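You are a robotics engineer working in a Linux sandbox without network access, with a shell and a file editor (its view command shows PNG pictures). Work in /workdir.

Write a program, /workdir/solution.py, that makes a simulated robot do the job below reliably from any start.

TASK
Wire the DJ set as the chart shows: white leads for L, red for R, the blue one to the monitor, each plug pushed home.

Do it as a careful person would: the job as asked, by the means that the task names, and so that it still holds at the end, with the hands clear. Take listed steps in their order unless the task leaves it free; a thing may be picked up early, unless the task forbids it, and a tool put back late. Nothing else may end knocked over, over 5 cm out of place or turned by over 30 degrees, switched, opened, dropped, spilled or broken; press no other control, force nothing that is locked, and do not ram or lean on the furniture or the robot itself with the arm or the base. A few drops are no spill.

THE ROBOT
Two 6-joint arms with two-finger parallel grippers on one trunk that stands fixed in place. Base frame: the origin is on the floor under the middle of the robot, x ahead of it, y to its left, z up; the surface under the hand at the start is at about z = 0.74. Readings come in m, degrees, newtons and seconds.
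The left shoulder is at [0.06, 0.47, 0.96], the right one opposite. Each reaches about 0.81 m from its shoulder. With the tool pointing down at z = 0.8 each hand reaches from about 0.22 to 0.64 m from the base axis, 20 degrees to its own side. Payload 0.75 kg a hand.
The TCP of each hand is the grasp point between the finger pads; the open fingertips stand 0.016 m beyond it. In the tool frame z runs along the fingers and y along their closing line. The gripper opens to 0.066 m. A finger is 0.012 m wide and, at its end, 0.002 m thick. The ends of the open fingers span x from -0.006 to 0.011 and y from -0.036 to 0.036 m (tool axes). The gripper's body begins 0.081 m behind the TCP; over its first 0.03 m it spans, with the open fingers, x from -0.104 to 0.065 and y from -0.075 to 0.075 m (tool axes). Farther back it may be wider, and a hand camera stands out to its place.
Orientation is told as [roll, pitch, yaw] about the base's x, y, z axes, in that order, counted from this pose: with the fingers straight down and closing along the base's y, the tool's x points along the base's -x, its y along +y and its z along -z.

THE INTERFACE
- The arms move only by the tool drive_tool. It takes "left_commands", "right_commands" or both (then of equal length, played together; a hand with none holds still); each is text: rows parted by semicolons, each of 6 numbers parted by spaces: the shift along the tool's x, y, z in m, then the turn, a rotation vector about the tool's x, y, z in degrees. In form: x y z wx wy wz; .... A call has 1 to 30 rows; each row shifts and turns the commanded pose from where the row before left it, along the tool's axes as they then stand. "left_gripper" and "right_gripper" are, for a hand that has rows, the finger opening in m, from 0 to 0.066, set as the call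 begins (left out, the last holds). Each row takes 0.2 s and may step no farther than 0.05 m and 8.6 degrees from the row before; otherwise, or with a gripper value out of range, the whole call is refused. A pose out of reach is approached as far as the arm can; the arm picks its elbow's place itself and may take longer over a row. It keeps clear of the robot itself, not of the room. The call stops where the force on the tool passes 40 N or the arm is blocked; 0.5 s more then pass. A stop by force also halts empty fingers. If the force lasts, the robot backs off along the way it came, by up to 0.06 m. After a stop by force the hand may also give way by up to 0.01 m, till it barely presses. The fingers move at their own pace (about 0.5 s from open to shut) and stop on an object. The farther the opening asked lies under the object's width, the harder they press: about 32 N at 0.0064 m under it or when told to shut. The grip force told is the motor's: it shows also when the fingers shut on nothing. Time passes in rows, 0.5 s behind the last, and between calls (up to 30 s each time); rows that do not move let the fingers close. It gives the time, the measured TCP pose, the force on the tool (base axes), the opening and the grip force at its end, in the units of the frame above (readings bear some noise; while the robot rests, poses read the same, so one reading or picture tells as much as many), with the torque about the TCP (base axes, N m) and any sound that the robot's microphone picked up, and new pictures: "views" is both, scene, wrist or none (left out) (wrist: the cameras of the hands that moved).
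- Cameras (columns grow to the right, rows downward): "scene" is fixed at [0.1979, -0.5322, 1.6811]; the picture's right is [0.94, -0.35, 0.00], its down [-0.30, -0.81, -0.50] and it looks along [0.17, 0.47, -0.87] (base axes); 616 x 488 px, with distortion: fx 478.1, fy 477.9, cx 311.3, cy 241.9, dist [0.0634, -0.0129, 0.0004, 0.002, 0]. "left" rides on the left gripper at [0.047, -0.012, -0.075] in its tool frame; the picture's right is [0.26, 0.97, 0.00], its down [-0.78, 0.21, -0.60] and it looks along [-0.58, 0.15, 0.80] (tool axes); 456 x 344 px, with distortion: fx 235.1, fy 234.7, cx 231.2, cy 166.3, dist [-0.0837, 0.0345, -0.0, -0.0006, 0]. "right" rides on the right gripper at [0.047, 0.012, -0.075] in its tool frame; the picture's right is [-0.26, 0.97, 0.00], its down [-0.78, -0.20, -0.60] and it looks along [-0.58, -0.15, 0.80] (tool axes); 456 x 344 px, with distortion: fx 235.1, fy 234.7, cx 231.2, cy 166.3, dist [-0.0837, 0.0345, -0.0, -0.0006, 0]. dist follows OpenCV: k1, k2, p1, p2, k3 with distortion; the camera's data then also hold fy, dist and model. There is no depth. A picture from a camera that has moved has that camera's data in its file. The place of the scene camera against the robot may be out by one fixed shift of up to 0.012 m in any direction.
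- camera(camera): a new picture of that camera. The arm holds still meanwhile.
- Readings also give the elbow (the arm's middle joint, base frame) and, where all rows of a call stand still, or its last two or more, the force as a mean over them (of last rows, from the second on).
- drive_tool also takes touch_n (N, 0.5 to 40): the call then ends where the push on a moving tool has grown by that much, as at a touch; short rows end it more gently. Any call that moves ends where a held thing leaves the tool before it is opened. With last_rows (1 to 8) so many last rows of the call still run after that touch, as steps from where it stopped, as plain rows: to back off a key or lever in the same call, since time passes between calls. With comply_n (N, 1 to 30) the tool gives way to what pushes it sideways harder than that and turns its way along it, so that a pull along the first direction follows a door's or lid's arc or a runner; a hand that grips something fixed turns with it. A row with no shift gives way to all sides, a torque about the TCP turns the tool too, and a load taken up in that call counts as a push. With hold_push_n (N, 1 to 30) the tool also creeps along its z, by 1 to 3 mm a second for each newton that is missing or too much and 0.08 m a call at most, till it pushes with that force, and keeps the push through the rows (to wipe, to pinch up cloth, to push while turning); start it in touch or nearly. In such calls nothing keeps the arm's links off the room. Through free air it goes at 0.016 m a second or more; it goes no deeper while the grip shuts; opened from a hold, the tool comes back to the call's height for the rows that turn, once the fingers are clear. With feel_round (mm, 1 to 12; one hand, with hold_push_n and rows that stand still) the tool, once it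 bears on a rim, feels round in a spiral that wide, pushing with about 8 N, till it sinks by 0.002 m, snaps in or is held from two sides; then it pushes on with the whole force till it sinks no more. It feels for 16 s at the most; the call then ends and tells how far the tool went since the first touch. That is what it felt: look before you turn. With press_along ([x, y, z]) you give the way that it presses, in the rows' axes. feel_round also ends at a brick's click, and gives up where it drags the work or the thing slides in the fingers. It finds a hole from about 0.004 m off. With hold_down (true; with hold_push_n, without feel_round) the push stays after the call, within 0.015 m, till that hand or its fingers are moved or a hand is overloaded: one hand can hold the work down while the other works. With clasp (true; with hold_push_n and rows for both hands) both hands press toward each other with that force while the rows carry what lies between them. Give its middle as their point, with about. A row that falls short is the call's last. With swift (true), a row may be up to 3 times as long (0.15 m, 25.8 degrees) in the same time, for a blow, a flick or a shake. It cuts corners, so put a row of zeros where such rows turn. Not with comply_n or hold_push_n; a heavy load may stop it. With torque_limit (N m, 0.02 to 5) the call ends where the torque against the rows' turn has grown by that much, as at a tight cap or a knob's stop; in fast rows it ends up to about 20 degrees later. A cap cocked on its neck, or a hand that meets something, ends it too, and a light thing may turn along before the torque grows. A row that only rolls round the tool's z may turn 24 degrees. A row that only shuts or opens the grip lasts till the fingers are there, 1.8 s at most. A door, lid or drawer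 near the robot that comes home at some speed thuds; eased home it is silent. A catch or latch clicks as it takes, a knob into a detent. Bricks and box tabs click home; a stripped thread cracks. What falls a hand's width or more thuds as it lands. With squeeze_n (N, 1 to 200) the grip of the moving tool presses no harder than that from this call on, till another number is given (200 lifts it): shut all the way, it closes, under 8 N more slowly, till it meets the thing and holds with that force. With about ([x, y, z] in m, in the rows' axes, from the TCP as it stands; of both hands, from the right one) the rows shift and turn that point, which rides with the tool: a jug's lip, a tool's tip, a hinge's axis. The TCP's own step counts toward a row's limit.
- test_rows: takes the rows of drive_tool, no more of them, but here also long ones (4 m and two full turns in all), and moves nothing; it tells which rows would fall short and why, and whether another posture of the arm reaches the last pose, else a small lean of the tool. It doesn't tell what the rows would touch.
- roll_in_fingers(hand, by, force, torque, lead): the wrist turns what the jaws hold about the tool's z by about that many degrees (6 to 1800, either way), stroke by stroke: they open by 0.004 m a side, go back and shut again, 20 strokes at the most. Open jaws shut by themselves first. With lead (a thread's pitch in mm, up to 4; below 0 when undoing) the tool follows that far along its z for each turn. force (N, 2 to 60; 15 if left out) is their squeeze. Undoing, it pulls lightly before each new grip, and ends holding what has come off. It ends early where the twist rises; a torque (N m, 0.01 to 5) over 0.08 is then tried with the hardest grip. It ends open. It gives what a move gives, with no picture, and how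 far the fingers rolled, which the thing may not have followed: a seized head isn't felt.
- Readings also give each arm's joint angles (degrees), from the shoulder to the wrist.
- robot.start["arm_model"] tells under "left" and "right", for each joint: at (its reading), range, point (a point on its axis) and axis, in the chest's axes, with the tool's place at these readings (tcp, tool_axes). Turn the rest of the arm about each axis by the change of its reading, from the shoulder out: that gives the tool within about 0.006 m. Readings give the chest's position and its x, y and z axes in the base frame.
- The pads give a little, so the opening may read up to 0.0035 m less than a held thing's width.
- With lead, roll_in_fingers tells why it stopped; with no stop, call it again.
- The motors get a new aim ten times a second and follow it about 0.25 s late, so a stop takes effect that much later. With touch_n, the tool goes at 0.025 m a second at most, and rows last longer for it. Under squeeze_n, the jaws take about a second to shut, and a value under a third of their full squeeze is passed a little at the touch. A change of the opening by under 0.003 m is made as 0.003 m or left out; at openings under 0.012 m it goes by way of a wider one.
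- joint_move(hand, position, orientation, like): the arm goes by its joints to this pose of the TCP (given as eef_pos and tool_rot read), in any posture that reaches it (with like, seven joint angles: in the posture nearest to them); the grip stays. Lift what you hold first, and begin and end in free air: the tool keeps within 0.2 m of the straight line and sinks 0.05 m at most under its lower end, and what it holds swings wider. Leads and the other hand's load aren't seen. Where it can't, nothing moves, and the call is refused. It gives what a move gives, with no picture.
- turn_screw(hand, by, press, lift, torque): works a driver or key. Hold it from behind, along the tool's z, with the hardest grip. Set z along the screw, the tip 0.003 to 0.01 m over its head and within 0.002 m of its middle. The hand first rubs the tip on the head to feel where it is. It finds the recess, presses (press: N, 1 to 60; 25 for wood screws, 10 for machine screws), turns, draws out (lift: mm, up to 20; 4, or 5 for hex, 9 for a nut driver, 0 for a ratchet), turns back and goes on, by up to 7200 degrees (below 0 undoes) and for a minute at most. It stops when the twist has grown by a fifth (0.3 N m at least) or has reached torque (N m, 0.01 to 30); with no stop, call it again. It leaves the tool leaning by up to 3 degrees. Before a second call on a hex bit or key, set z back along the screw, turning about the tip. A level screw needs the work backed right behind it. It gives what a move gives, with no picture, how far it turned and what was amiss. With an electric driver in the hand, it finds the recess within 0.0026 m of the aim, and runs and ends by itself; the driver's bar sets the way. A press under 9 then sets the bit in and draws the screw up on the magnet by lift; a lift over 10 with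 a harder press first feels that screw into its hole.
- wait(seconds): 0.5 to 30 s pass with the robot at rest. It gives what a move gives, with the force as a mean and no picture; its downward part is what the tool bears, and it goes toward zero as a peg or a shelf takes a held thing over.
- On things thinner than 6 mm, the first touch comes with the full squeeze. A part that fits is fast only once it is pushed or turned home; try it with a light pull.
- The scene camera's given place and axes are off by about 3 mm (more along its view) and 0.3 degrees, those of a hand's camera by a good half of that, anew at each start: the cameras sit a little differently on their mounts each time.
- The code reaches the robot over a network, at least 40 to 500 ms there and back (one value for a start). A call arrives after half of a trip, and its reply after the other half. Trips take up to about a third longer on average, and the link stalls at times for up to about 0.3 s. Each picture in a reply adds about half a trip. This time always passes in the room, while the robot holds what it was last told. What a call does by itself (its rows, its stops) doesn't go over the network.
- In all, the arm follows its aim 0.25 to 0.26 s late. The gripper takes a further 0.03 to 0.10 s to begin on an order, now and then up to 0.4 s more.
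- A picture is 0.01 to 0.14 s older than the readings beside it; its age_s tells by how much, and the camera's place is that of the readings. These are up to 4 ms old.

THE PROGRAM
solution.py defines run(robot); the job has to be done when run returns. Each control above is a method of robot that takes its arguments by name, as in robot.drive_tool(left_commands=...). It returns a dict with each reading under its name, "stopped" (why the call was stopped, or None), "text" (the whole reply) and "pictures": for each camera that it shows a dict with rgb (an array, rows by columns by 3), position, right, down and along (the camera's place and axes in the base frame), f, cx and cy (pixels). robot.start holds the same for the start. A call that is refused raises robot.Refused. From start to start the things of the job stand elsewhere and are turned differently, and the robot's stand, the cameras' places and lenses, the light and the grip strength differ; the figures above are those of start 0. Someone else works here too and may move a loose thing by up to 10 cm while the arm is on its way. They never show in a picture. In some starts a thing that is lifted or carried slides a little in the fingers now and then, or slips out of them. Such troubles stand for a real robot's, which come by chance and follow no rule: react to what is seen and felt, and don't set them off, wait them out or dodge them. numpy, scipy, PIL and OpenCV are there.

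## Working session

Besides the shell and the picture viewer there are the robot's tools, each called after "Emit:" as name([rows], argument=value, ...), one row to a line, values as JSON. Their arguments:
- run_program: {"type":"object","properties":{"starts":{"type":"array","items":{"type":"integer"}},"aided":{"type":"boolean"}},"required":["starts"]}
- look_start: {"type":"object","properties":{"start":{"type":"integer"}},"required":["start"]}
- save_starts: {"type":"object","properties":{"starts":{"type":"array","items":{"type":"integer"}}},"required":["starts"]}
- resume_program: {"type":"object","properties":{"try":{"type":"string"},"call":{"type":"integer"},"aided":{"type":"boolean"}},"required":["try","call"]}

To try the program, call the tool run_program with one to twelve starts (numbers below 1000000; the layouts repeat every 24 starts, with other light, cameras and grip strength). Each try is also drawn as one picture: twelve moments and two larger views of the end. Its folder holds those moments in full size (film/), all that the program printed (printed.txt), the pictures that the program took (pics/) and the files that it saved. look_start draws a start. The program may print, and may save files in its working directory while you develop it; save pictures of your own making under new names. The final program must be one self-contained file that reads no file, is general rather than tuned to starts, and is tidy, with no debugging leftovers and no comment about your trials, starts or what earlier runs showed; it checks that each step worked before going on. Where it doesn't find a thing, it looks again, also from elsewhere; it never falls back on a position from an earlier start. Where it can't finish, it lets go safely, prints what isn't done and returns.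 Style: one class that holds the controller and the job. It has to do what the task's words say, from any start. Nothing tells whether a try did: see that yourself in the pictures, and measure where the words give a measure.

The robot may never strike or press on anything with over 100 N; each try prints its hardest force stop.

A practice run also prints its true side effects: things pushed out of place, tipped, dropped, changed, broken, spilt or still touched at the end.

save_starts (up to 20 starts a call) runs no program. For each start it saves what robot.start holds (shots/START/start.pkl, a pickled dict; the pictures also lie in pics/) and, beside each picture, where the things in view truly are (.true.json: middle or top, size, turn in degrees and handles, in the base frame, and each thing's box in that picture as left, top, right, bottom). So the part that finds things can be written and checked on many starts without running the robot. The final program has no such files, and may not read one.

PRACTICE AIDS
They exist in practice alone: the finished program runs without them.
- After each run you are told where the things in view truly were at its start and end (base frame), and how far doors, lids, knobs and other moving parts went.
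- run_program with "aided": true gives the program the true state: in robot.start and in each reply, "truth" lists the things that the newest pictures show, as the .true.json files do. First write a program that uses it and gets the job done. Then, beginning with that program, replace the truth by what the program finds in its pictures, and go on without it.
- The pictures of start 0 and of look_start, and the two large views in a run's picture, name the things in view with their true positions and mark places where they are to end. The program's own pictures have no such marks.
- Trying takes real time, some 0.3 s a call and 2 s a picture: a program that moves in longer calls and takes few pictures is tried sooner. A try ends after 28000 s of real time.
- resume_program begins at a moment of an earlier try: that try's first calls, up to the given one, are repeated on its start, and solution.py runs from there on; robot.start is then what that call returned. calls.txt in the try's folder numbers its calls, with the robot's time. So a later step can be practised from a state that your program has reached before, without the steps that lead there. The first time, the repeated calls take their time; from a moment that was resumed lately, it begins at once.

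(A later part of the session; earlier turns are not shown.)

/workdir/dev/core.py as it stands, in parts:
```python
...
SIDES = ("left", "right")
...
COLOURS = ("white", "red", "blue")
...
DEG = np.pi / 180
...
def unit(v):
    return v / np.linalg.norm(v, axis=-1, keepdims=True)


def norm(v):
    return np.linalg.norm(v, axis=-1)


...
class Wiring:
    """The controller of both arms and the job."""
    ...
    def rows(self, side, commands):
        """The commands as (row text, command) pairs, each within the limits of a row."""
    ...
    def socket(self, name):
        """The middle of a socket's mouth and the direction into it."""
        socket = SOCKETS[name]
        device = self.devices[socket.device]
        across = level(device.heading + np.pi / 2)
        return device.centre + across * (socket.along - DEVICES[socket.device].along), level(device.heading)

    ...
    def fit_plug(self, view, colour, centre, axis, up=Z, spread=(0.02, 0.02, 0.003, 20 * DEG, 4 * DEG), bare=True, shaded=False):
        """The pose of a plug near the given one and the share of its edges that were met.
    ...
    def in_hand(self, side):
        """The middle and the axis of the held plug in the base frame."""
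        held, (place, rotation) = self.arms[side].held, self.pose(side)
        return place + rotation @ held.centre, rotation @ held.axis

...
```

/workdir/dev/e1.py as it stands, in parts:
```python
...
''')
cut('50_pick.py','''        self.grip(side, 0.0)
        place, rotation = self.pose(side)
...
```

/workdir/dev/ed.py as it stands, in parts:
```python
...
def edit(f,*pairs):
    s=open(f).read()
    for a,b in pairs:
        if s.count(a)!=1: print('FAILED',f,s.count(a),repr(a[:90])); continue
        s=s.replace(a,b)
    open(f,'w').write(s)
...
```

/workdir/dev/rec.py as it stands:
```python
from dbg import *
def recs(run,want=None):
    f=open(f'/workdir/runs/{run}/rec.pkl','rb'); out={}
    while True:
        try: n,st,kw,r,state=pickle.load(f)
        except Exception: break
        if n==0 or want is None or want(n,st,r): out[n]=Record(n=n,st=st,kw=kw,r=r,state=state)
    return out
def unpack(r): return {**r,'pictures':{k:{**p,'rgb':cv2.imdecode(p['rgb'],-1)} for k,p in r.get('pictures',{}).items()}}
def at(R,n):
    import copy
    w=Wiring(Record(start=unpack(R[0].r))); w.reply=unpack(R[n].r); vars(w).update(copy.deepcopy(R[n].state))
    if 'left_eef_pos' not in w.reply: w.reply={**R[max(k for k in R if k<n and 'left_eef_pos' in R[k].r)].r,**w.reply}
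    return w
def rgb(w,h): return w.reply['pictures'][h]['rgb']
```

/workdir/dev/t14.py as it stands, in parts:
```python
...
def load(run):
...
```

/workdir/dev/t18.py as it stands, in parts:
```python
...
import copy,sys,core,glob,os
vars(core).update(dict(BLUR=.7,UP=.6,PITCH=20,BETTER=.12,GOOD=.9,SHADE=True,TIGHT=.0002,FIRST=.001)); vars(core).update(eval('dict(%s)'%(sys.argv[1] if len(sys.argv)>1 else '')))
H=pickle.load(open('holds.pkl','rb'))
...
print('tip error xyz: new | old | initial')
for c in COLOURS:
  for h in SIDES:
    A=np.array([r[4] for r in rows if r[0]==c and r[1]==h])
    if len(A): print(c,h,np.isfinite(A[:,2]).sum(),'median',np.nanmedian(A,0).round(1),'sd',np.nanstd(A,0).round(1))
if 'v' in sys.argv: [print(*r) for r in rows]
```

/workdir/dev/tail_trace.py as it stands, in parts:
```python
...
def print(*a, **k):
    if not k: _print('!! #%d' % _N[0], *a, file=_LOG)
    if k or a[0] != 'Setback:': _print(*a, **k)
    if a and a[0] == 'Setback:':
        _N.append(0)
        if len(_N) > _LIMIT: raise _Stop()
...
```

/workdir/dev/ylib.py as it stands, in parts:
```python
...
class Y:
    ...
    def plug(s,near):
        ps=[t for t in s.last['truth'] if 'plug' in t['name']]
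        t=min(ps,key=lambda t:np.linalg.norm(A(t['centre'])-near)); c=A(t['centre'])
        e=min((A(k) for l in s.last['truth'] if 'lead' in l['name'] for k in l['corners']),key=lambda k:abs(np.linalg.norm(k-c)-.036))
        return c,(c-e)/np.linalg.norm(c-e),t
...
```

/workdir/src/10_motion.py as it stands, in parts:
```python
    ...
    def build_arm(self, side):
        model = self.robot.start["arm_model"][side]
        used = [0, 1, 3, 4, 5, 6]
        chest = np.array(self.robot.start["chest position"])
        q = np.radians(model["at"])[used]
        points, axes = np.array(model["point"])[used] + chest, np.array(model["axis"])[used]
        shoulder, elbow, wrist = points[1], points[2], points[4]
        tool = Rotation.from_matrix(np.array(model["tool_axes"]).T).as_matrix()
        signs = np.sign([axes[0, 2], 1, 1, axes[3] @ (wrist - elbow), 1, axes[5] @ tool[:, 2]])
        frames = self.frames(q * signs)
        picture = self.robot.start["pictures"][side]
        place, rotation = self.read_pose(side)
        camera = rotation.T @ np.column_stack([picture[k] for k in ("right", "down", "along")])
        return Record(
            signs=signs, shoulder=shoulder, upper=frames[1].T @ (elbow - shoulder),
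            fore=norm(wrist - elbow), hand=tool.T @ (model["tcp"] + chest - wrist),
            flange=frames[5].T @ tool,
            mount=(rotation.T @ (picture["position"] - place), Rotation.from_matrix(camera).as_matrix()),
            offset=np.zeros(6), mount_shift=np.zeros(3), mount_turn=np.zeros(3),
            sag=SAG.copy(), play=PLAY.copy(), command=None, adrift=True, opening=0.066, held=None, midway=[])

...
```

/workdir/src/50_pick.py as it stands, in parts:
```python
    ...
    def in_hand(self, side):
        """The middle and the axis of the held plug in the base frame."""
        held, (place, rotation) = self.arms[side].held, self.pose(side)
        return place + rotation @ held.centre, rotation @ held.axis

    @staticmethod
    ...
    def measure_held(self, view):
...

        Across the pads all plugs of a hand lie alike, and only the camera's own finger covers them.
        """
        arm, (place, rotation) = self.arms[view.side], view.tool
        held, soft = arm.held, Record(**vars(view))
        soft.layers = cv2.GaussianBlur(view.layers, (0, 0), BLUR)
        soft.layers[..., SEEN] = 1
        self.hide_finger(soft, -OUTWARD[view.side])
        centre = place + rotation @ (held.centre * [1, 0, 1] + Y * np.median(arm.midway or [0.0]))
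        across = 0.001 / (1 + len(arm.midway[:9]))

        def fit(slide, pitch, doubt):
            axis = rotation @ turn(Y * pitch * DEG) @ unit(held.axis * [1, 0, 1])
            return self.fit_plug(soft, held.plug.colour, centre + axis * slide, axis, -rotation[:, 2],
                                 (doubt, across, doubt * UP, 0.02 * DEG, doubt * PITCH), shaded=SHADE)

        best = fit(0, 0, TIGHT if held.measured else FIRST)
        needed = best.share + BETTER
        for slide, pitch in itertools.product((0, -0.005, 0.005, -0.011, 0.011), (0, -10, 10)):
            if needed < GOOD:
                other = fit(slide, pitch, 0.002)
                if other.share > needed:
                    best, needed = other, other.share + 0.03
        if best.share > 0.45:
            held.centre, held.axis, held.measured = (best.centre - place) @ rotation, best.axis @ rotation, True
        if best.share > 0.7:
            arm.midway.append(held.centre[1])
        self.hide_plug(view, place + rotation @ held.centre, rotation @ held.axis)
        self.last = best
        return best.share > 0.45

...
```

```bash
cd /workdir/dev; export OMP_NUM_THREADS=1; python3 t18.py '' v 2>/dev/null | grep -v "nan.*nan.*nan.*nan.*nan.*nan" | awk 'NR>6' | sort | cut -c1-130; python3 t17.py '' 5:201 0:177 12:354 0:116
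```

```text
blue left 015_start0 282 [ 0.93 -0.47 -0.35  1.1  -0.72  1.34  0.03 -1.4  -1.89] 88 82.0
blue left 015_start11 238 [-1.12  0.2  -1.39  0.07  0.13 -0.88  0.67 -0.99 -3.82] 89 84.0
blue left 015_start2 306 [-1.14 -0.75  1.14 -2.32 -0.59 -1.2  -0.73 -0.71 -0.11] 89 -86.0
blue left 015_start23 346 [-0.74  0.88  0.37 -1.25  0.78  1.29  0.08  1.01  0.35] 90 -90.0
blue left 015_start3 318 [-0.19  0.15 -0.39  0.14  0.08  0.53  0.01  0.64 -0.58] 89 63.0
blue left 015_start5 326 [-1.37 -0.39 -0.81 -1.4  -0.37 -0.36 -0.97 -0.58 -1.07] 89 0.0
red left 015_start0 256 [ 1.29  0.42 -0.31  1.67  0.04  0.67  2.55 -0.28 -2.54] 89 -5.0
red left 015_start0 443 [0.17 2.78 1.1  0.79 2.79 1.77 0.36 2.14 1.23] 90 -88.0
red left 015_start11 179 [-0.1   0.44 -0.05 -0.4   0.3   0.79 -0.07 -0.26 -0.39] 90 88.0
red left 015_start11 471 [-1.24  2.05  1.43 -1.56  1.99  1.79 -0.8   1.38  1.42] 90 -102.0
red left 015_start12 568 [ 8.64 -1.76  0.52  7.56 -1.96  1.09  7.82 -1.75 -0.38] 90 -91.0
red left 015_start18 218 [-1.27 -0.16  0.98 -1.3  -0.18  1.18   nan   nan   nan] 89 78.0
red left 015_start2 276 [-0.79 -0.6   0.33 -0.62 -0.79  1.1   1.37 -0.37 -1.6 ] 90 -85.0
red left 015_start23 144 [ 0.12  0.84 -0.06  0.63  1.09  0.83  3.22  0.85 -1.83] 89 105.0
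red left 015_start23 318 [-1.42  0.19  1.5   0.23  0.54  1.94  2.31  0.34 -0.9 ] 89 -87.0
red left 015_start23 558 [ 0.18  0.73  0.2   0.62  0.81  0.44  0.08  0.83 -0.49] 90 -94.0
red left 015_start3 105 [-0.22  0.18  1.1  -0.76  0.46  2.1  -0.34  0.62  0.7 ] 90 -103.0
red left 015_start3 274 [ 1.1  -0.3   0.48  0.88 -0.34  1.98  1.59  0.13 -1.34] 89 63.0
red left 015_start3 477 [0.43 0.26 0.7  0.66 0.23 0.8  0.28 0.75 0.3 ] 90 -98.0
red left 015_start5 230 [-0.55 -0.78  0.82 -0.3  -0.48  0.81  1.11 -0.97 -0.6 ] 89 92.0
red left 015_start5 287 [-1.95 -0.11  1.98 -0.73 -0.15  2.45  0.43 -0.29 -0.47] 89 -84.0
red left 015_start5 588 [-1.87 -0.19  0.96 -2.13  0.01  1.5  -1.71 -0.41  0.64] 90 -92.0
red right 015_start0 177 [ 2.02  0.21  6.62  0.49 -0.01  1.7   2.24 -0.2  -0.44] 89 93.0
red right 015_start11 109 [ 0.14 -0.52  0.1   0.26 -0.51  0.64  1.58 -1.26 -0.22] 89 93.0
red right 015_start2 175 [-0.54  0.51 -0.41  1.5  -0.08 -0.29  2.64 -1.24 -2.86] 89 121.0
red right 015_start5 201 [ 1.15  0.64  8.7  -0.47  0.22 -0.36  1.09  0.56 -0.07] 89 91.0
white left 015_start0 209 [ 0.5  -0.4   0.42 -0.02 -0.6   1.11  0.53 -0.59  0.51] 92 99.0
white left 015_start0 504 [ 1.2   2.37  1.4  -3.35  1.44  3.2  -2.86  1.66  3.28] 90 -60.0
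white left 015_start11 149 [ 0.24  0.13  1.65 -0.03 -0.06  1.93  0.3  -0.44  1.01] 90 110.0
white left 015_start11 342 [-0.78  1.85  1.59 -1.2   1.39  2.47 -1.09  1.34  1.05] 90 91.0
white left 015_start12 189 [ 1.21 -2.17  0.42 -1.82 -2.61 -5.27   nan   nan   nan] 89 89.0
white left 015_start12 598 [-0.34 -0.4   1.1  -1.43 -0.94  1.64 -2.05 -0.54  1.69] 90 -88.0
white left 015_start18 116 [-3.48 -0.79  2.42 -3.26 -0.65  2.94 -2.72 -0.8   2.58] 89 96.0
white left 015_start18 404 [-1.36  0.26  1.35 -2.57 -0.05  2.78 -2.48 -0.17  0.71] 90 -90.0
white left 015_start18 467 [-1.62   nan  1.22 -2.93   nan  1.9  -2.94   nan  1.88] 91 -97.0
white left 015_start18 532 [-1.54   nan  2.19 -3.12   nan  2.64 -3.42   nan  3.  ] 91 88.0
white left 015_start2 237 [-0.33 -0.85  0.76 -0.85 -1.03  1.43  2.61 -0.62 -2.38] 90 -82.0
white left 015_start23 113 [-1.7   1.05  1.83 -1.59  1.06  1.98 -0.65  1.24  2.74] 91 88.0
white left 015_start23 188 [-1.12  0.29  0.31 -1.42  0.13  1.56 -1.17  0.45 -0.49] 91 174.0
white left 015_start23 240 [-2.51  0.75  0.72 -2.96  0.6   1.49 -1.84  0.91 -0.21] 91 -91.0
white left 015_start23 374 [-0.96  0.23  1.97 -1.02  0.43  2.54 -0.08  0.33  1.95] 90 -87.0
white left 015_start23 706 [-1.79  0.45  1.92 -1.85  0.29  1.94 -1.23  0.59  2.88] 90 -91.0
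white left 015_start3 132 [ 0.32 -0.53  0.63 -0.7  -0.71  2.64 -0.06 -0.06  0.78] 89 93.0
white left 015_start3 166 [ 0.46 -0.46  1.14  0.25 -0.63  1.75  0.65  0.01 -0.56] 90 78.0
white left 015_start3 590 [-0.74  0.19  1.82 -0.28 -0.15  2.52 -1.14  0.69  1.83] 90 75.0
white left 015_start5 109 [-3.92 -0.93  1.93 -3.42 -0.79  2.16 -2.04 -0.85  2.7 ] 91 87.0
white left 015_start5 166 [-1.85  0.1   1.52 -1.73  0.2   1.44  0.72 -0.04 -0.02] 90 -90.0
white left 015_start5 258 [-1.46  0.13  0.4  -0.99  0.06  1.14 -0.43 -0.07 -1.61] 90 86.0
white left 015_start5 522 [13.66  2.79  2.08 12.87  2.62  2.09 12.76  2.41  2.04] 90 93.0
white right 015_start0 116 [ 0.01 -0.17  1.55 -0.31 -0.16  4.03 -0.03 -0.61 -4.2 ] 90 89.0
white right 015_start11 210 [-3.68 -0.13  2.16 -3.32  0.18  2.86 -1.7  -0.84  1.15] 89 97.0
white right 015_start11 266 [-2.59  0.28  1.28 -2.73  0.68  2.18 -2.13 -0.47  1.7 ] 90 74.0
white right 015_start11 643 [-0.38   nan  0.25   nan   nan   nan -2.8    nan  3.48] 84 78.0
white right 015_start2 413 [-2.86 -0.71  2.7  -1.87 -0.76  2.47 -1.74 -2.5   1.65] 89 97.0
```

View /workdir/v/a.png

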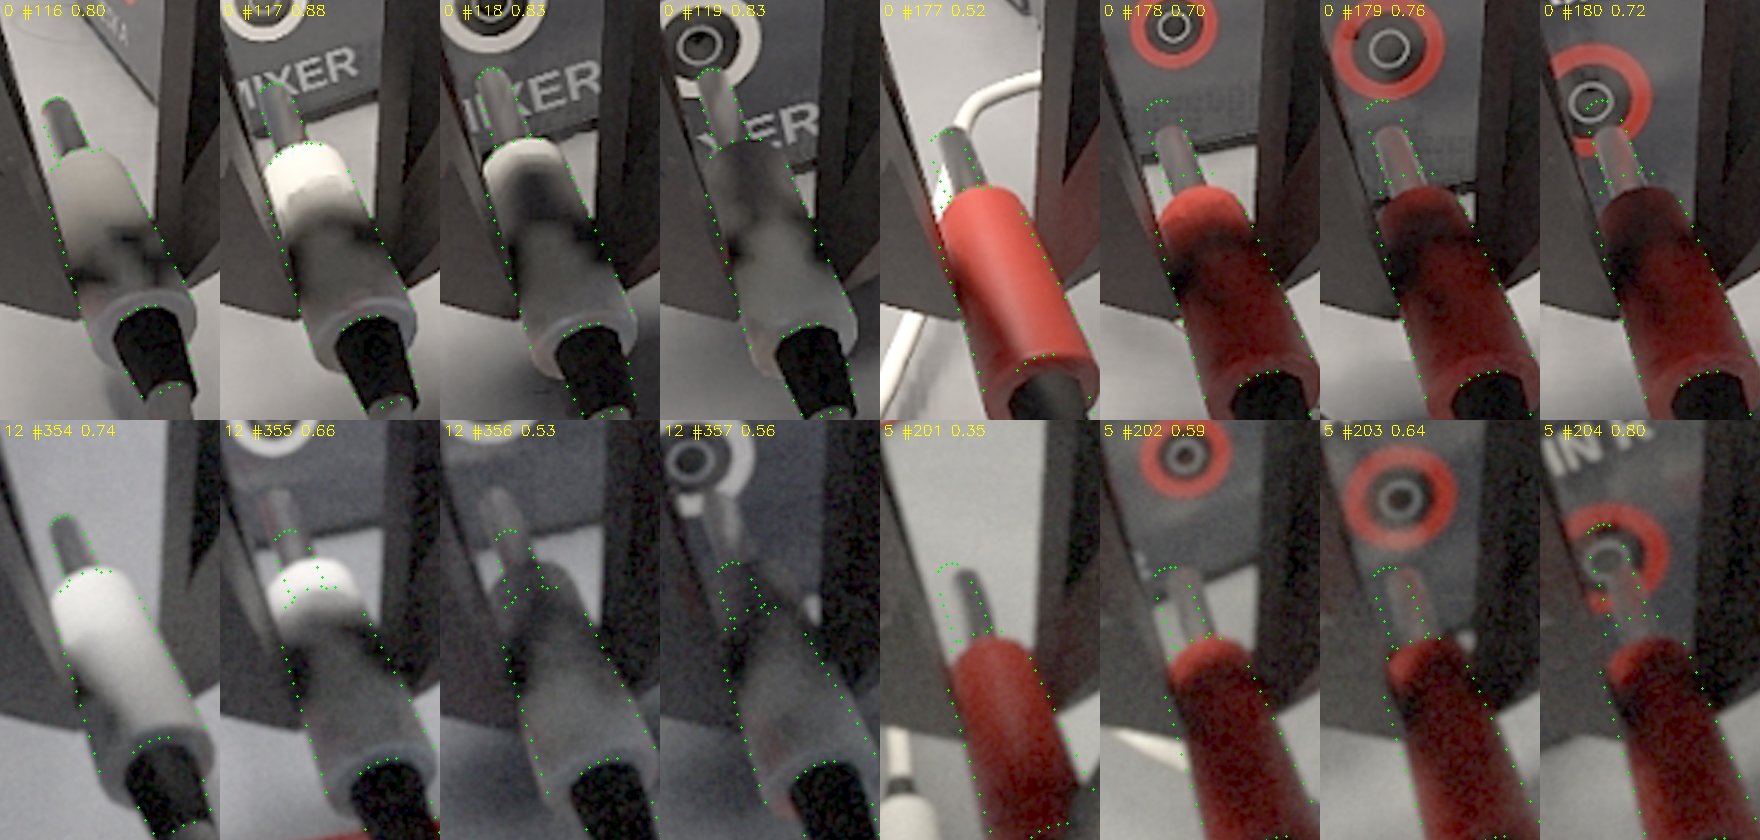

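```bash
cd /workdir/runs; for s in 0 5 12; do echo == $s; grep -A1 "lift>move" 015_start$s/log.txt | grep -v "^--" | paste - - | awk '{printf "%s %s ", $1, substr($4,1,1); for(i=1;i<=NF;i++) if($i=="held"){for(j=i+2;j<=NF;j++) printf "%s ",$j}; print ""}' | sed 's/tip.*share/sh/' | grep " r " | head -12; done
```

```text
== 0
#17 r [ 0. -0. 11.5] tilt -0.4 yaw -0.2 sh 0.85 
#31 r [ 0. 0.5 10.6] tilt 20.5 yaw -0.4 sh 0.73 
#90 r [-1. 0. 9.5] tilt -0.3 yaw -0.3 sh 0.85 
#103 r [ 2.2 0.4 13.4] tilt 10.3 yaw -0.1 sh 0.76 
#116 r [ 1.1 0.6 13.1] tilt 24.7 yaw -0.1 sh 0.53 
#162 r [14.2 0.2 6.5] tilt 24.4 yaw 0.3 sh 0.76 
#177 r [ 7.5 0.2 13.1] tilt 26.1 yaw -1.9 sh 0.79 
#314 r [-1.1 0.5 11.2] tilt 18.2 yaw 0.0 sh 0.51 
#348 r [ 1.6 0.1 16. ] tilt 17.5 yaw 0.0 sh 1.00 
#415 r [ 1.5 0.2 15.2] tilt 24.0 yaw -0.4 sh 0.87 
#476 r [-0.2 0.6 11.3] tilt 25.9 yaw -0.3 sh 0.78 
#544 r [-5.1 0.3 13.3] tilt 17.8 yaw 0.2 sh 0.94 
== 5
#17 r [1.8 0.3 9.9] tilt 1.6 yaw -0.0 sh 0.35 
#31 r [14.1 0.1 8.2] tilt 10.7 yaw 0.6 sh 0.96 
#72 r [-1.8 0.1 10.4] tilt -0.3 yaw 0.4 sh 0.82 
#97 r [ 1.8 0. 11.9] tilt 10.7 yaw -0.4 sh 0.82 
#201 r [12.4 0.2 16.1] tilt 25.2 yaw -3.1 sh 0.29 
#355 r [ 2.4 0.3 14.8] tilt 24.7 yaw 0.9 sh 0.40 
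#394 r [-1.3 -0. 16.8] tilt 24.6 yaw -0.5 sh 0.78 
#420 r 
#457 r [ 0.4 0.1 14.1] tilt 18.4 yaw 0.3 sh 0.82 
#561 r 
== 12
#17 r [ 1.7 -0.5 10.5] tilt 1.4 yaw -0.2 sh 0.71 
#37 r left the tool; the commanded pose is now the measured one !! #37 Setback: a plug slipped out of the right hand 
#50 r left the tool; the commanded pose is now the measured one !! #50 Setback: a plug slipped out of the right hand 
#61 r [ 3.7 -0.6 14.4] tilt -0.1 yaw 0.2 sh 0.93 
#101 r [ 0.2 -0.6 9.7] tilt 0.0 yaw 0.1 sh 0.82 
#327 r [ 0. -0.6 8.8] tilt 0.6 yaw 0.1 sh 0.77 
#354 r [ 1.2 -0.6 14.7] tilt 24.2 yaw -0.1 sh 0.72 
#411 r [-0.4 -0.4 10.4] tilt 18.2 yaw -0.2 sh 0.76 
#456 r [ 4.1 -0.8 11.2] tilt 23.5 yaw -0.2 sh 0.85 
#534 r [-5.1 0.2 11.3] tilt 29.4 yaw 0.0 sh 0.36 
#626 r [ 0.8 -0.5 10.4] tilt 18.2 yaw 0.1 sh 0.79 
```

```bash
cd /workdir/dev; python3 - <<'E'
from ed import *
edit('10_motion.py',(", midway=[])",")"))
edit('50_pick.py',("""        centre = place + rotation @ (held.centre * [1, 0, 1] + Y * np.median(arm.midway or [0.0]))
        across = 0.001 / (1 + len(arm.midway[:9]))
""",""),("unit(held.axis * [1, 0, 1])\n            return self.fit_plug(soft, held.plug.colour, centre + axis * slide","held.axis\n            return self.fit_plug(soft, held.plug.colour, place + rotation @ held.centre + axis * slide"),
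("(doubt, across, doubt * UP, 0.02 * DEG, doubt * PITCH)","doubt * np.array([1, ACROSS, UP, YAW, PITCH])"),
("""        if best.share > 0.7:
            arm.midway.append(held.centre[1])
""",""))
E
python3 build.py; sed -i 's/BLUR=.7,/BLUR=.7,ACROSS=.3,YAW=5,/' t16.py t17.py t18.py; python3 - <<'E'
s=open('/workdir/dev/t18.py').read()
s=s.replace("for c in COLOURS:\n  for h in SIDES:\n    A=np.array([r[4] for r in rows if r[0]==c and r[1]==h])","for c in COLOURS:\n  for h in ['']:\n    A=np.array([r[4] for r in rows if r[0]==c])")
s=s.replace(",np.nanstd(A,0).round(1))",",np.nanstd(A,0).round(1)[2::3],'worst z',np.nanmax(np.abs(A[:,2]-np.nanmedian(A[:,2]))).round(1))")
open('/workdir/dev/t18.py','w').write(s)
E
export OMP_NUM_THREADS=1; both(){ (python3 t16.py "$1" > /tmp/o1 2>&1 & python3 t18.py "$1" 2>/dev/null > /tmp/o2; wait); echo "## $1"; head -${2:-3} /tmp/o1 | cut -c1-200; tail -3 /tmp/o2; }; both '' 20; both BLUR=.3; both BETTER=.18; both UP=.3,FIRST=.0007
```

```text
## 
white 54 range tip xyz,pitch: mean [0.36 0.09 0.56 0.63] max [ 4.97  0.92  9.23 12.4 ] ok 0.98 pitch err 0.2±3.7 vs initial [-0.03  0.25 -0.17 -0.91] [1.33 0.57 2.63 3.09] share [41.18 55.5  76.09]
red 44 range tip xyz,pitch: mean [0.15 0.03 0.2  0.21] max [1.53 0.21 2.14 1.96] ok 1.00 pitch err 0.2±1.7 vs initial [ 0.12  0.13 -1.01 -0.89] [1.09 0.55 1.37 0.81] share [47.83 66.   78.26]
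blue 16 range tip xyz,pitch: mean [0.31 0.16 0.48 0.32] max [1.95 0.66 3.47 1.64] ok 1.00 pitch err 0.2±0.5 vs initial [ 0.13  0.04 -1.67 -1.11] [0.98 0.42 1.91 1.14] share [57.45 64.15 78.02]
   0 right 116 white [1.01 0.31 3.28 4.14] 1.0 -0.0 [-0.83  0.3  -6.38 -8.17] [82 92 72 84]
   11 left 415 blue [1.73 0.16 3.47 1.64] 1.0 -0.6 [-0.13  0.72 -6.07 -4.74] [70 72 82 73]
   11 left 471 red [0.01 0.02 0.08 0.07] 1.0 -7.8 [ 0.61  0.49 -0.45 -0.03] [82 65 78 76]
   11 right 727 white [ 3.59  0.91  9.23 12.4 ] 0.25 15.0 [ 3.59  0.91  9.23 12.4 ] [44 43 45 42]
   11 right 869 white [4.97 0.35 2.73 0.91] 0.75 10.4 [ 0.09  0.73  9.3  10.99] [45 48 41 47]
   12 right 354 white [3.71 0.92 6.22 7.45] 1.0 nan [-2.49 -0.17 -7.7  -7.99] [82 75 74 55]
   12 right 534 white [0.19 0.6  1.97 3.01] 1.0 nan [-2.53 -0.88  0.98 -3.31] [60 68 73 73]
   18 left 467 white [0.01 0.   0.03 0.03] 1.0 -12.1 [ 0.2   0.16  0.01 -0.22] [89 69 71 69]
   23 left 318 red [0.82 0.21 2.14 0.12] 1.0 0.8 [ 1.91 -0.28 -4.24 -1.62] [72 80 74 80]
   23 left 531 blue [1.95 0.29 1.14 1.29] 1.0 0.4 [-1.54  0.25  1.02 -1.21] [82 84 80 84]
   3 right 449 white [1.94 0.05 0.89 1.47] 1.0 nan [-1.47  0.45  1.24 -1.51] [63 70 75 86]
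white  29 median [-1.3  0.   1.7 -1.6 -0.1  2.1 -1.2 -0.1  1.7] sd [0.7 1.6 1.8] worst z 1.4
red  21 median [-0.1  0.   0.5  0.2  0.   1.1  1.1 -0.  -0.4] sd [0.9 0.7 1.2] worst z 2.4
blue  7 median [-0.4  0.1  0.3 -0.6 -0.1  0.1  0.  -0.6 -0.8] sd [0.8 1.  1.4] worst z 1.7
## BLUR=.3
white 54 range tip xyz,pitch: mean [0.33 0.07 0.5  0.49] max [ 3.96  0.47  8.27 11.11] ok 1.00 pitch err -0.3±2.7 vs initial [-0.47  0.26 -0.11 -1.11] [2.04 0.55 2.76 2.31] share [38.24 58.93 78.26]
red 44 range tip xyz,pitch: mean [0.22 0.08 0.36 0.24] max [1.77 0.57 2.31 1.92] ok 0.99 pitch err 0.1±1.6 vs initial [ 0.25  0.16 -1.26 -0.88] [1.02 0.61 1.3  0.83] share [38.3  68.85 80.  ]
blue 16 range tip xyz,pitch: mean [0.24 0.17 0.32 0.33] max [1.94 0.69 1.29 1.33] ok 1.00 pitch err 0.3±0.5 vs initial [ 0.07  0.06 -1.67 -1.15] [1.18 0.43 1.77 1.38] share [57.78 66.67 77.78]
white  29 median [-1.4  0.1  1.8 -1.6 -0.1  2.1 -1.2 -0.1  1.7] sd [0.7 1.6 1.8] worst z 1.4
red  20 median [ 0.1  0.   0.9  0.2  0.   1.1  1.1 -0.  -0.4] sd [0.7 0.7 1.2] worst z 1.8
blue  7 median [-0.4  0.1  0.3 -0.6 -0.1  0.1  0.  -0.6 -0.8] sd [0.7 1.  1.4] worst z 1.2
## BETTER=.18
white 54 range tip xyz,pitch: mean [0.18 0.05 0.26 0.25] max [4.97 1.1  3.46 4.14] ok 0.97 pitch err -0.3±2.7 vs initial [ 0.05  0.22 -0.27 -0.98] [1.13 0.58 1.81 2.02] share [27.78 55.3  75.28]
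red 44 range tip xyz,pitch: mean [0.1  0.04 0.13 0.16] max [1.32 0.79 1.34 1.96] ok 0.99 pitch err 0.1±1.6 vs initial [ 0.04  0.14 -0.81 -0.86] [1.02 0.54 1.11 0.84] share [34.04 63.63 76.32]
blue 16 range tip xyz,pitch: mean [0.06 0.04 0.24 0.21] max [0.25 0.34 1.72 1.98] ok 1.00 pitch err 0.2±0.6 vs initial [ 0.04  0.13 -1.46 -1.1 ] [0.89 0.38 1.51 1.29] share [57.45 59.47 75.78]
white  29 median [-1.3  0.   1.8 -1.6 -0.1  2.1 -1.2 -0.1  1.7] sd [0.7 1.6 1.8] worst z 1.4
red  21 median [ 0.2  0.2  0.5  0.2  0.   1.1  1.1 -0.  -0.4] sd [0.8 0.7 1.2] worst z 2.4
blue  6 median [-0.3 -0.1 -0.1 -0.6 -0.1  0.1  0.  -0.6 -0.8] sd [1.1 1.  1.4] worst z 2.0
## UP=.3,FIRST=.0007
white 54 range tip xyz,pitch: mean [0.46 0.1  0.59 0.67] max [ 8.59  0.89  9.96 12.32] ok 0.98 pitch err 0.3±4.2 vs initial [ 0.15  0.31 -0.64 -0.92] [1.34 0.65 2.36 2.31] share [37.14 53.28 74.38]
red 44 range tip xyz,pitch: mean [0.11 0.05 0.21 0.26] max [1.35 0.74 1.82 2.32] ok 1.00 pitch err 0.2±1.7 vs initial [ 0.12  0.18 -0.95 -0.86] [0.95 0.6  0.9  0.78] share [50.   65.13 77.91]
blue 16 range tip xyz,pitch: mean [0.22 0.11 0.28 0.26] max [1.6  0.51 1.53 1.84] ok 1.00 pitch err 0.3±0.6 vs initial [ 0.08  0.13 -1.6  -1.17] [1.04 0.37 1.78 1.45] share [55.32 61.7  75.51]
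white  27 median [-1.8  0.   1.8 -1.6 -0.1  2.1 -1.2 -0.1  1.7] sd [0.8 1.6 1.8] worst z 2.2
red  20 median [ 0.1  0.2  0.6  0.2  0.   1.1  1.1 -0.  -0.4] sd [0.8 0.7 1.2] worst z 2.2
blue  7 median [-0.2  0.1  0.3 -0.6 -0.1  0.1  0.  -0.6 -0.8] sd [0.9 1.  1.4] worst z 2.4
```

```bash
cd /workdir/dev; cat > /tmp/x.py <<'E'
from rec import *
TR=pickle.load(open('truths.pkl','rb')); H=pickle.load(open('holds.pkl','rb')); rows=[]
for run,h,start,seq in H:
    if (run,seq[0].n) in TR and len(seq)==4:
        S,st=TR[run,seq[0].n]; w=Wiring(Record(start=unpack(start))); vars(w).update(st); w.reply=seq[3].r; held=w.arms[h].held
        c,ax=w.in_hand(h); T=min((t for t in seq[3].r['truth'] if 'plug' in t['name']),key=lambda t:norm(t['centre']-c)); e=c+ax*.0095-T['centre']
        rows.append((held.plug.colour,np.r_[w.socket(held.plug.socket)[0]-S,e if norm(e)<.008 else e*np.nan]*1000))
for c in COLOURS: A=np.array([r[1] for r in rows if r[0]==c]); print(c,len(A),np.nanmedian(A,0),np.nanstd(A,0))
E
cp /tmp/x.py x.py; python3 x.py
```

```text
white 47 [-0.62 -0.83 -1.25 -1.03 -1.48  0.44] [4.84 3.31 1.04 3.29 2.13 1.35]
red 37 [-0.93 -1.22 -1.61 -0.28 -1.1  -0.88] [3.61 3.   0.79 3.15 2.17 0.93]
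blue 8 [ 0.27 -1.12 -1.59  0.32 -1.08 -1.42] [4.   3.03 0.8  2.76 2.48 0.78]
```

```bash
cd /workdir/dev; python3 ins.py 015 | cut -c1-260 | head -90
```

```text
-- 015_start0
   122 r mL home 0:1 4:1 / 0:-5 0:-8 0:-10 0:-10 4:-12 4:-13 8:-18 8:-19 12:-20 16:-21 20:-26 20:-31!
   215 l 1L in 0:-7 0:-9 0:-10 4:-12 4:-12 8:-15 8:-16 12:-18 12:-18 STOP 16~:-21
   320 r 2L home 0:-1 4:-1 / 0:-8 0:-10 0:-10 4:-11 8:-16 8:-18 8:-18 12~:-20 16:-20 20~:-24(0,-3) 20:-24(0,-3) 24~:-35!
   384 l MON home 0:-1 4:-1(-1,-3) / 0:-2 4:-7 4:-11 0:-12 4:-15 4:-18 4:-19 8:-20 12:-21 16:-26 16:-30 16:-34 16:-29 16:-31!
   449 l aR home 0:-1 4:-1 / 0:-1 4:-5 4:-10 0:-11 4:-14 4:-17 4:-18 8:-19 12:-23 12:-26 12:-30!
   510 l aL home 0:-1 0:-3 0:-6 0:-7 4:-7 / 0:-6 0:-6 4:-10 0:-12 0:-13 4:-13 8:-13 12~:-15 12:-15 16~:-20 16:-20 20~:-35(2,4) 20:-36!(2,6)
   plain, snapped at 20 12 24~ 20 16 20~ 16~ 20
-- 015_start11
   272 r 2L in 0:1 4:1 / 0:-6 0:-9 0:-10 4:-12 4:-12 8:-16 8:-18 8:-18 12~:-22(-0,-3) 12:-22(-0,-3) 16~:-27(-1,-4) 16:-27(-1,-4) 20~:-37
   504 r bL - 0:-3(1,-3) 4:-3(1,-3) / 0:-1 4:-1 / 0:-1(0,-3) 4:-1(0,-3) / 0:-1 4:-1(1,-3) / 0:-4 4:-4 / 0:0 4:-0 / 0:-1 4:-2 / 0:0 4:0 / 0:-1 4:-1 / 0:-0 4:-1 / 0:-2 4:-2 / 0:-1 4:-1 /
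   587 r pL in 0:-1(-0,-3) 4:-2(-0,-3) / 0:-3 4:-3 / 0:-3 4:-4 / 0:6(-4,-8) 4:6(-4,-8) / 0:-12(0,3) 0:-14 0:-15 4:-16(-2,-3) 8:-23 8:-34(0,8)
   649 r bL - 0:3(1,-3) 4:3(1,-3) / 0:-1 4:-1 / 0:-0 4:-0 / 0:-5 0:-5 4:-5 / 0:0 4:0 / 0:-1 4:-1 / 0:5(2,-4) 4:5(2,-4) / 0:-1 4:-1 / 0:-0 4:-0(0,-3) / 0:-4 4:-4 / 0:0(1,-3) 4:0(1,-3) / 0:0 4:-0 /
   735 r pL in 0:5(-7,-8) 4:5(-7,-8) / 0:-8(-5,1) 4:-10(-5,-0) 0:-10(-5,-0) 4:-10(-5,-0) 8:-13(-5,-0) 8:-13(-5,-1) 12~:-13(-5,0) 16~:-13(-5,0) 20~:-14(-6,0) 24:-14(-6,1) 28~:-17(-4,1) 28:-18(-4,1) 32~:-22(-4,2) 32:-22(-4,2)
   791 r bL - 0:-3 4:-3 / 0:-1(1,-3) 4:-1(1,-3) / 0:-0(-0,-3) 4:-0(-0,-3) / 0:0 4:0 / 0:-1 4:-2 / 0:1(1,-3) 4:1(1,-4) / 0:-0 4:-0 / 0:1 4:1 / 0:-0 4:-0 / 0:0 4:0 / 0:-1 4:-1 / 0:0(0,-3) 4:0(-0,-4) /
   876 r pL in 0:-5 0:-9 0:-11 0:-11(-1,-3) 4:-11(-2,-3) 8:-11(-2,-3) 12~:-22 12:-30(-0,5) 12:-40(2,10)
   plain, snapped at 12 16 24 16 12 16 12 12 12 16 12~
-- 015_start12
   153 l mL home 0:-1 4:-1 / 0:-1 4:-0 / 0:-7 0:-10 0:-10 4:-12 4:-12 8:-17 8:-18 8:-19 12~:-24(1,-4) 12:-24(1,-4) 16~:-33(2,-5) 16:-34!(2,-5)
   196 l 1L home 0:1(-1,-3) 4:1(-1,-3) / 0:-8 0:-12 0:-13 4:-15 4:-18 4:-21 4:-21 8:-22 12~:-27(1,-3) 12:-29(1,-3) 12:-30(1,-3) 16:-33!(1,-3)
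   270 l 1R home 0:-3 4:-3 / 0:-0 4:-5 4:-10 0:-11 4:-13 4:-16 4:-17 8:-18 12:-19 16:-19 20~:-30!
   360 r 2L - 0:-3 4:-3 / 0:1 4:1 / 0:-3 4:-4 / 0:-5 0:-5 4:-5 / 0:-4 0:-4 4:-4(2,-4) / 0:-1(1,-3) 4:-1(1,-3) /
   417 r 2L home 0:-0 4:-0 / 0:-3 4:-3 / 0:-0 4:-4 4:-9 4:-10 0:-10 4:-10 8:-15 8:-17 8:-17 12~:-19 12:-19 16~:-21(2,-3) 16:-21(2,-3) 20~:-30 20:-34 20:-30!(3,-1)
   540 r bL home 0:5(-0,-6) 4:5(0,-6) / 0:-8 0:-12 0:-13 4:-14 8:-17 8:-21 8:-22 12:-22 16~:-29 16:-30 16:-31 20:-36!
   plain, snapped at 16 16 12 12 16 16
-- 015_start18
   224 l 1R home 0:-0 4:-1 / 0:-1 4:-1 / 0:-5 0:-6 0:-8 0:-10 0:-11 4:-12 8:-13 8:-16 8:-17 8:-18 12~:-24 12:-27 12:-29!
   266 l BOO home 0:-2 4:-2 / 0:-6 0:-8 0:-9 0:-10 4:-11 8:-13 8:-16 8:-18 12:-18 16:-19 20~:-26 20:-30!
   474 l aL - 0:1(1,-3) 4:-3 4:-7 4:-8 / 0:2(-1,-3) 4:2(-1,-3) / 0:-5 0:-6 4:-6 / 0:3 4:3 / 0:4(2,-6) 4:4(2,-6) / 0:-1 4:-1 /
   538 l aL in 0:1(0,-5) 4:-3(0,-3) 4:-7 4:-7 / 0:6(-0,-10) 4:6(-0,-10) / 0:1(0,-4) 4:1(0,-4) / 0:-6 0:-10 0:-12 0:-13 4:-14 4:-15 8:-16 12:-18 12:-19 16:-20 16:-21 STOP 20~:-21
   plain, snapped at 12 16 12 20 16 20
-- 015_start2
   123 r mL - 0:-5 0:-5 4:-6 / 0:2 4:2 / 0:-4 0:-4 4:-5 / 0:3 4:2 / 0:-5 4:-5 / 0:6(0,-16) 4:6(0,-16) /
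   341 r 2L home 0:2 4:2 / 0:-8 0:-10 0:-11 4:-14 4:-17 4:-19 4:-19 8:-20 12:-21 16:-24 16:-27 16:-30!
   477 r bL home 0:2(-0,-4) 4:2(-0,-4) / 0:-7 0:-11 0:-12 0:-14 0:-15 4:-18 4:-20 4:-21 8:-22 12:-25 12:-29 12:-31!
   597 r pR home 0:3(-2,-6) 4:4(-2,-6) / 0:-1(-1,-3) 4:-1(-1,-3) / 0:-3 0:-4 0:-6 0:-8 0:-10 0:-11 4:-14 4:-15 8:-18 8:-20 8:-21 12:-24 12:-26 12:-29 12:-31!
   645 r pL home 0:1(0,-4) 4:1(-0,-4) / 0:-1(1,-4) 4:-1(1,-4) / 0:-5 0:-8 0:-10 0:-12 4:-14 4:-16 4:-18 4:-19 8:-20 12:-21 16:-21(-0,-3) 20:-24 20:-28 20:-31!
   689 l MON home 0:-6 0:-8 0:-8 4:-8 / 0:3 4:3 / 0:-5 0:-6 4:-7 / 0:5 4:5 / 0:4(4,-5) 4:4(4,-5) / 0:-6 0:-9 0:-11 0:-13(3,-0) 0:-15(3,-0) 0:-18(3,-0) 0:-20(3,-0) 4:-21(3,-0) 8:-22(3,-0) 12:-25(3,0) 12:-30!(3,0)
   plain, snapped at 16 12 16 12~ 16 12 16 12 16~
-- 015_start23
   194 l 1L - 0:-6 0:-8 0:-8 4:-8 / 0:3 4:4 / 0:-2 4:-2 / 0:1 4:1 / 0:-1 4:-1 / 0:4(-1,-7) 4:4(-1,-7) /
   247 l 1L in 0:-4 0:-6 0:-6 4:-6(-0,-3) / 0:-1 4:-1 / 0:-4 0:-4 4:-4 / 0:3 4:3 / 0:5(1,-8) 4:5(1,-9) / 0:-7 0:-11 0:-12 0:-15 0:-18 0:-18 4:-19 8:-21 8:-21 STOP 12~:-20(1,-3)
   408 l 2R in 0:-0 4:-4 4:-9 0:-10 4:-11 8:-16 8:-17 8:-18 STOP 12~:-20
   480 r bL - 0:2 4:-3 4:-7 4:-8 / 0:1 4:1 / 0:-5 4:-6 / 0:3(2,-4) 4:3(2,-4) / 0:2(-3,6) 4:-7(-3,28) 4:-7(-10,10) / 0:-0(1,-5) 4:-0(1,-5) /
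   623 r pL - 0:-4 4:-5(-0,-3) / 0:-3 4:-4 / 0:-3 4:-3 / 0:2 4:2 / 0:-0(-2,-5) 4:-0(-2,-5) / 0:-2 4:-2 /
   plain, snapped at 16 12 12 12 24~ 16 16 12 8 16
-- 015_start3
   139 l mL home 0:2 4:2 / 0:-7 0:-10 0:-11 4:-14 4:-18 4:-19 4:-20 8:-23 8:-28 8:-30!
   216 r 2L home 0:2 4:-4 4:-7 4:-8 / 0:3 4:2 / 0:-4 4:-4 / 0:3 4:3 / 0:6(2,-9) 4:6(2,-10) / 0:-3 0:-6 0:-8 0:-10 0:-11 4:-12 8:-16 8:-19 8:-20 12:-20 16~:-28 16:-32!
   280 l 1R in 0:-7 0:-10 0:-11 4:-11(-1,-3) 8:-11(-1,-3) 12~:-19 12:-20 16:-23 16:-24 20:-29 STOP 20:-42(4,10)
   326 l BOO in 0:-8 0:-9 0:-10 4:-12 8:-17 8:-18 8:-19 12~:-24 12:-24 16~:-32(0,-3) 16:-34(0,-3)
   517 r pR in 0:-9 0:-11 0:-12 4:-15 4:-17 4:-18 4:-19 8:-20 12:-20 16~:-29(-5,0) 16:-36(-4,0) 16:-33(-4,0) 16:-40(-4,0) 16:-30(-4,0) 16:-32(-4,-1) 16:-33(-6,-1) 16:-34(-6,-2) 20:-30(-9,-2) 20:-34(-9,-2) 20:-39(-10,-1)
   596 l aL home 0:0 4:0 / 0:-7 0:-10 0:-13 0:-13 4:-16 4:-19 4:-20 8:-20 12~:-29 12:-31!
   plain, snapped at 12 12 20 4 16 16 16 16
-- 015_start5
   117 l mL - 0:2 4:-3 4:-8 4:-8 / 0:2 4:2 / 0:-3 0:-4 4:-5 / 0:8(-2,-14) 4:8(-1,-16) / 0:1(-1,-3) 4:1(-2,-3) / 0:-3 4:-3 /
   172 l mL home 0:1 4:1 / 0:-6 0:-9 0:-10 4:-12 4:-16 4:-17 4:-18 8:-19 12:-19 16:-22 16:-26 16:-30!
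   207 r mR - 0:-7 0:-10 0:-10 4:-10 8:-10(1,-3) STOP 12~:-12(1,-3)
   293 l 1R home 0:1 4:1 / 0:-1 4:-2 / 0:-5 0:-8 0:-10 0:-11 4:-13 4:-16 4:-18 4:-19 8:-20 12:-23 12:-28 12:-30!
   363 r 2L home 0:-1 4:-1 / 0:-5 0:-8 0:-10 0:-10 4:-14 4:-17 4:-18 8:-20 8:-22 8:-24 8:-26 8:-27 12:-30!
   428 r bL home 0:-3 4:-3 / 0:-5 0:-9 0:-10 0:-10 4:-13 4:-16 4:-17 8:-18 12:-20 12:-23 12:-27 12:-30!
   464 r bR home 0:-0 4:-0 / 0:-3 4:-7 4:-10 0:-10 4:-12 8:-14 8:-18 8:-19 12:-20 16:-20 20:-21 24~:-31!
   528 l aL home 0:1(-0,-3) 4:0 / 0:-1 4:-6 4:-10 0:-12 4:-14 4:-15 8:-18 8:-19 12:-22 12:-28(3,0) 12:-34(4,1) 12:-31 12:-36!
   594 l aR home 0:1 4:1 / 0:-5 0:-8 0:-10 0:-11 4:-15 4:-18 4:-19 8:-22 8:-24 8:-27 8:-29!
   plain, snapped at 16 8 16 12 12 12
```

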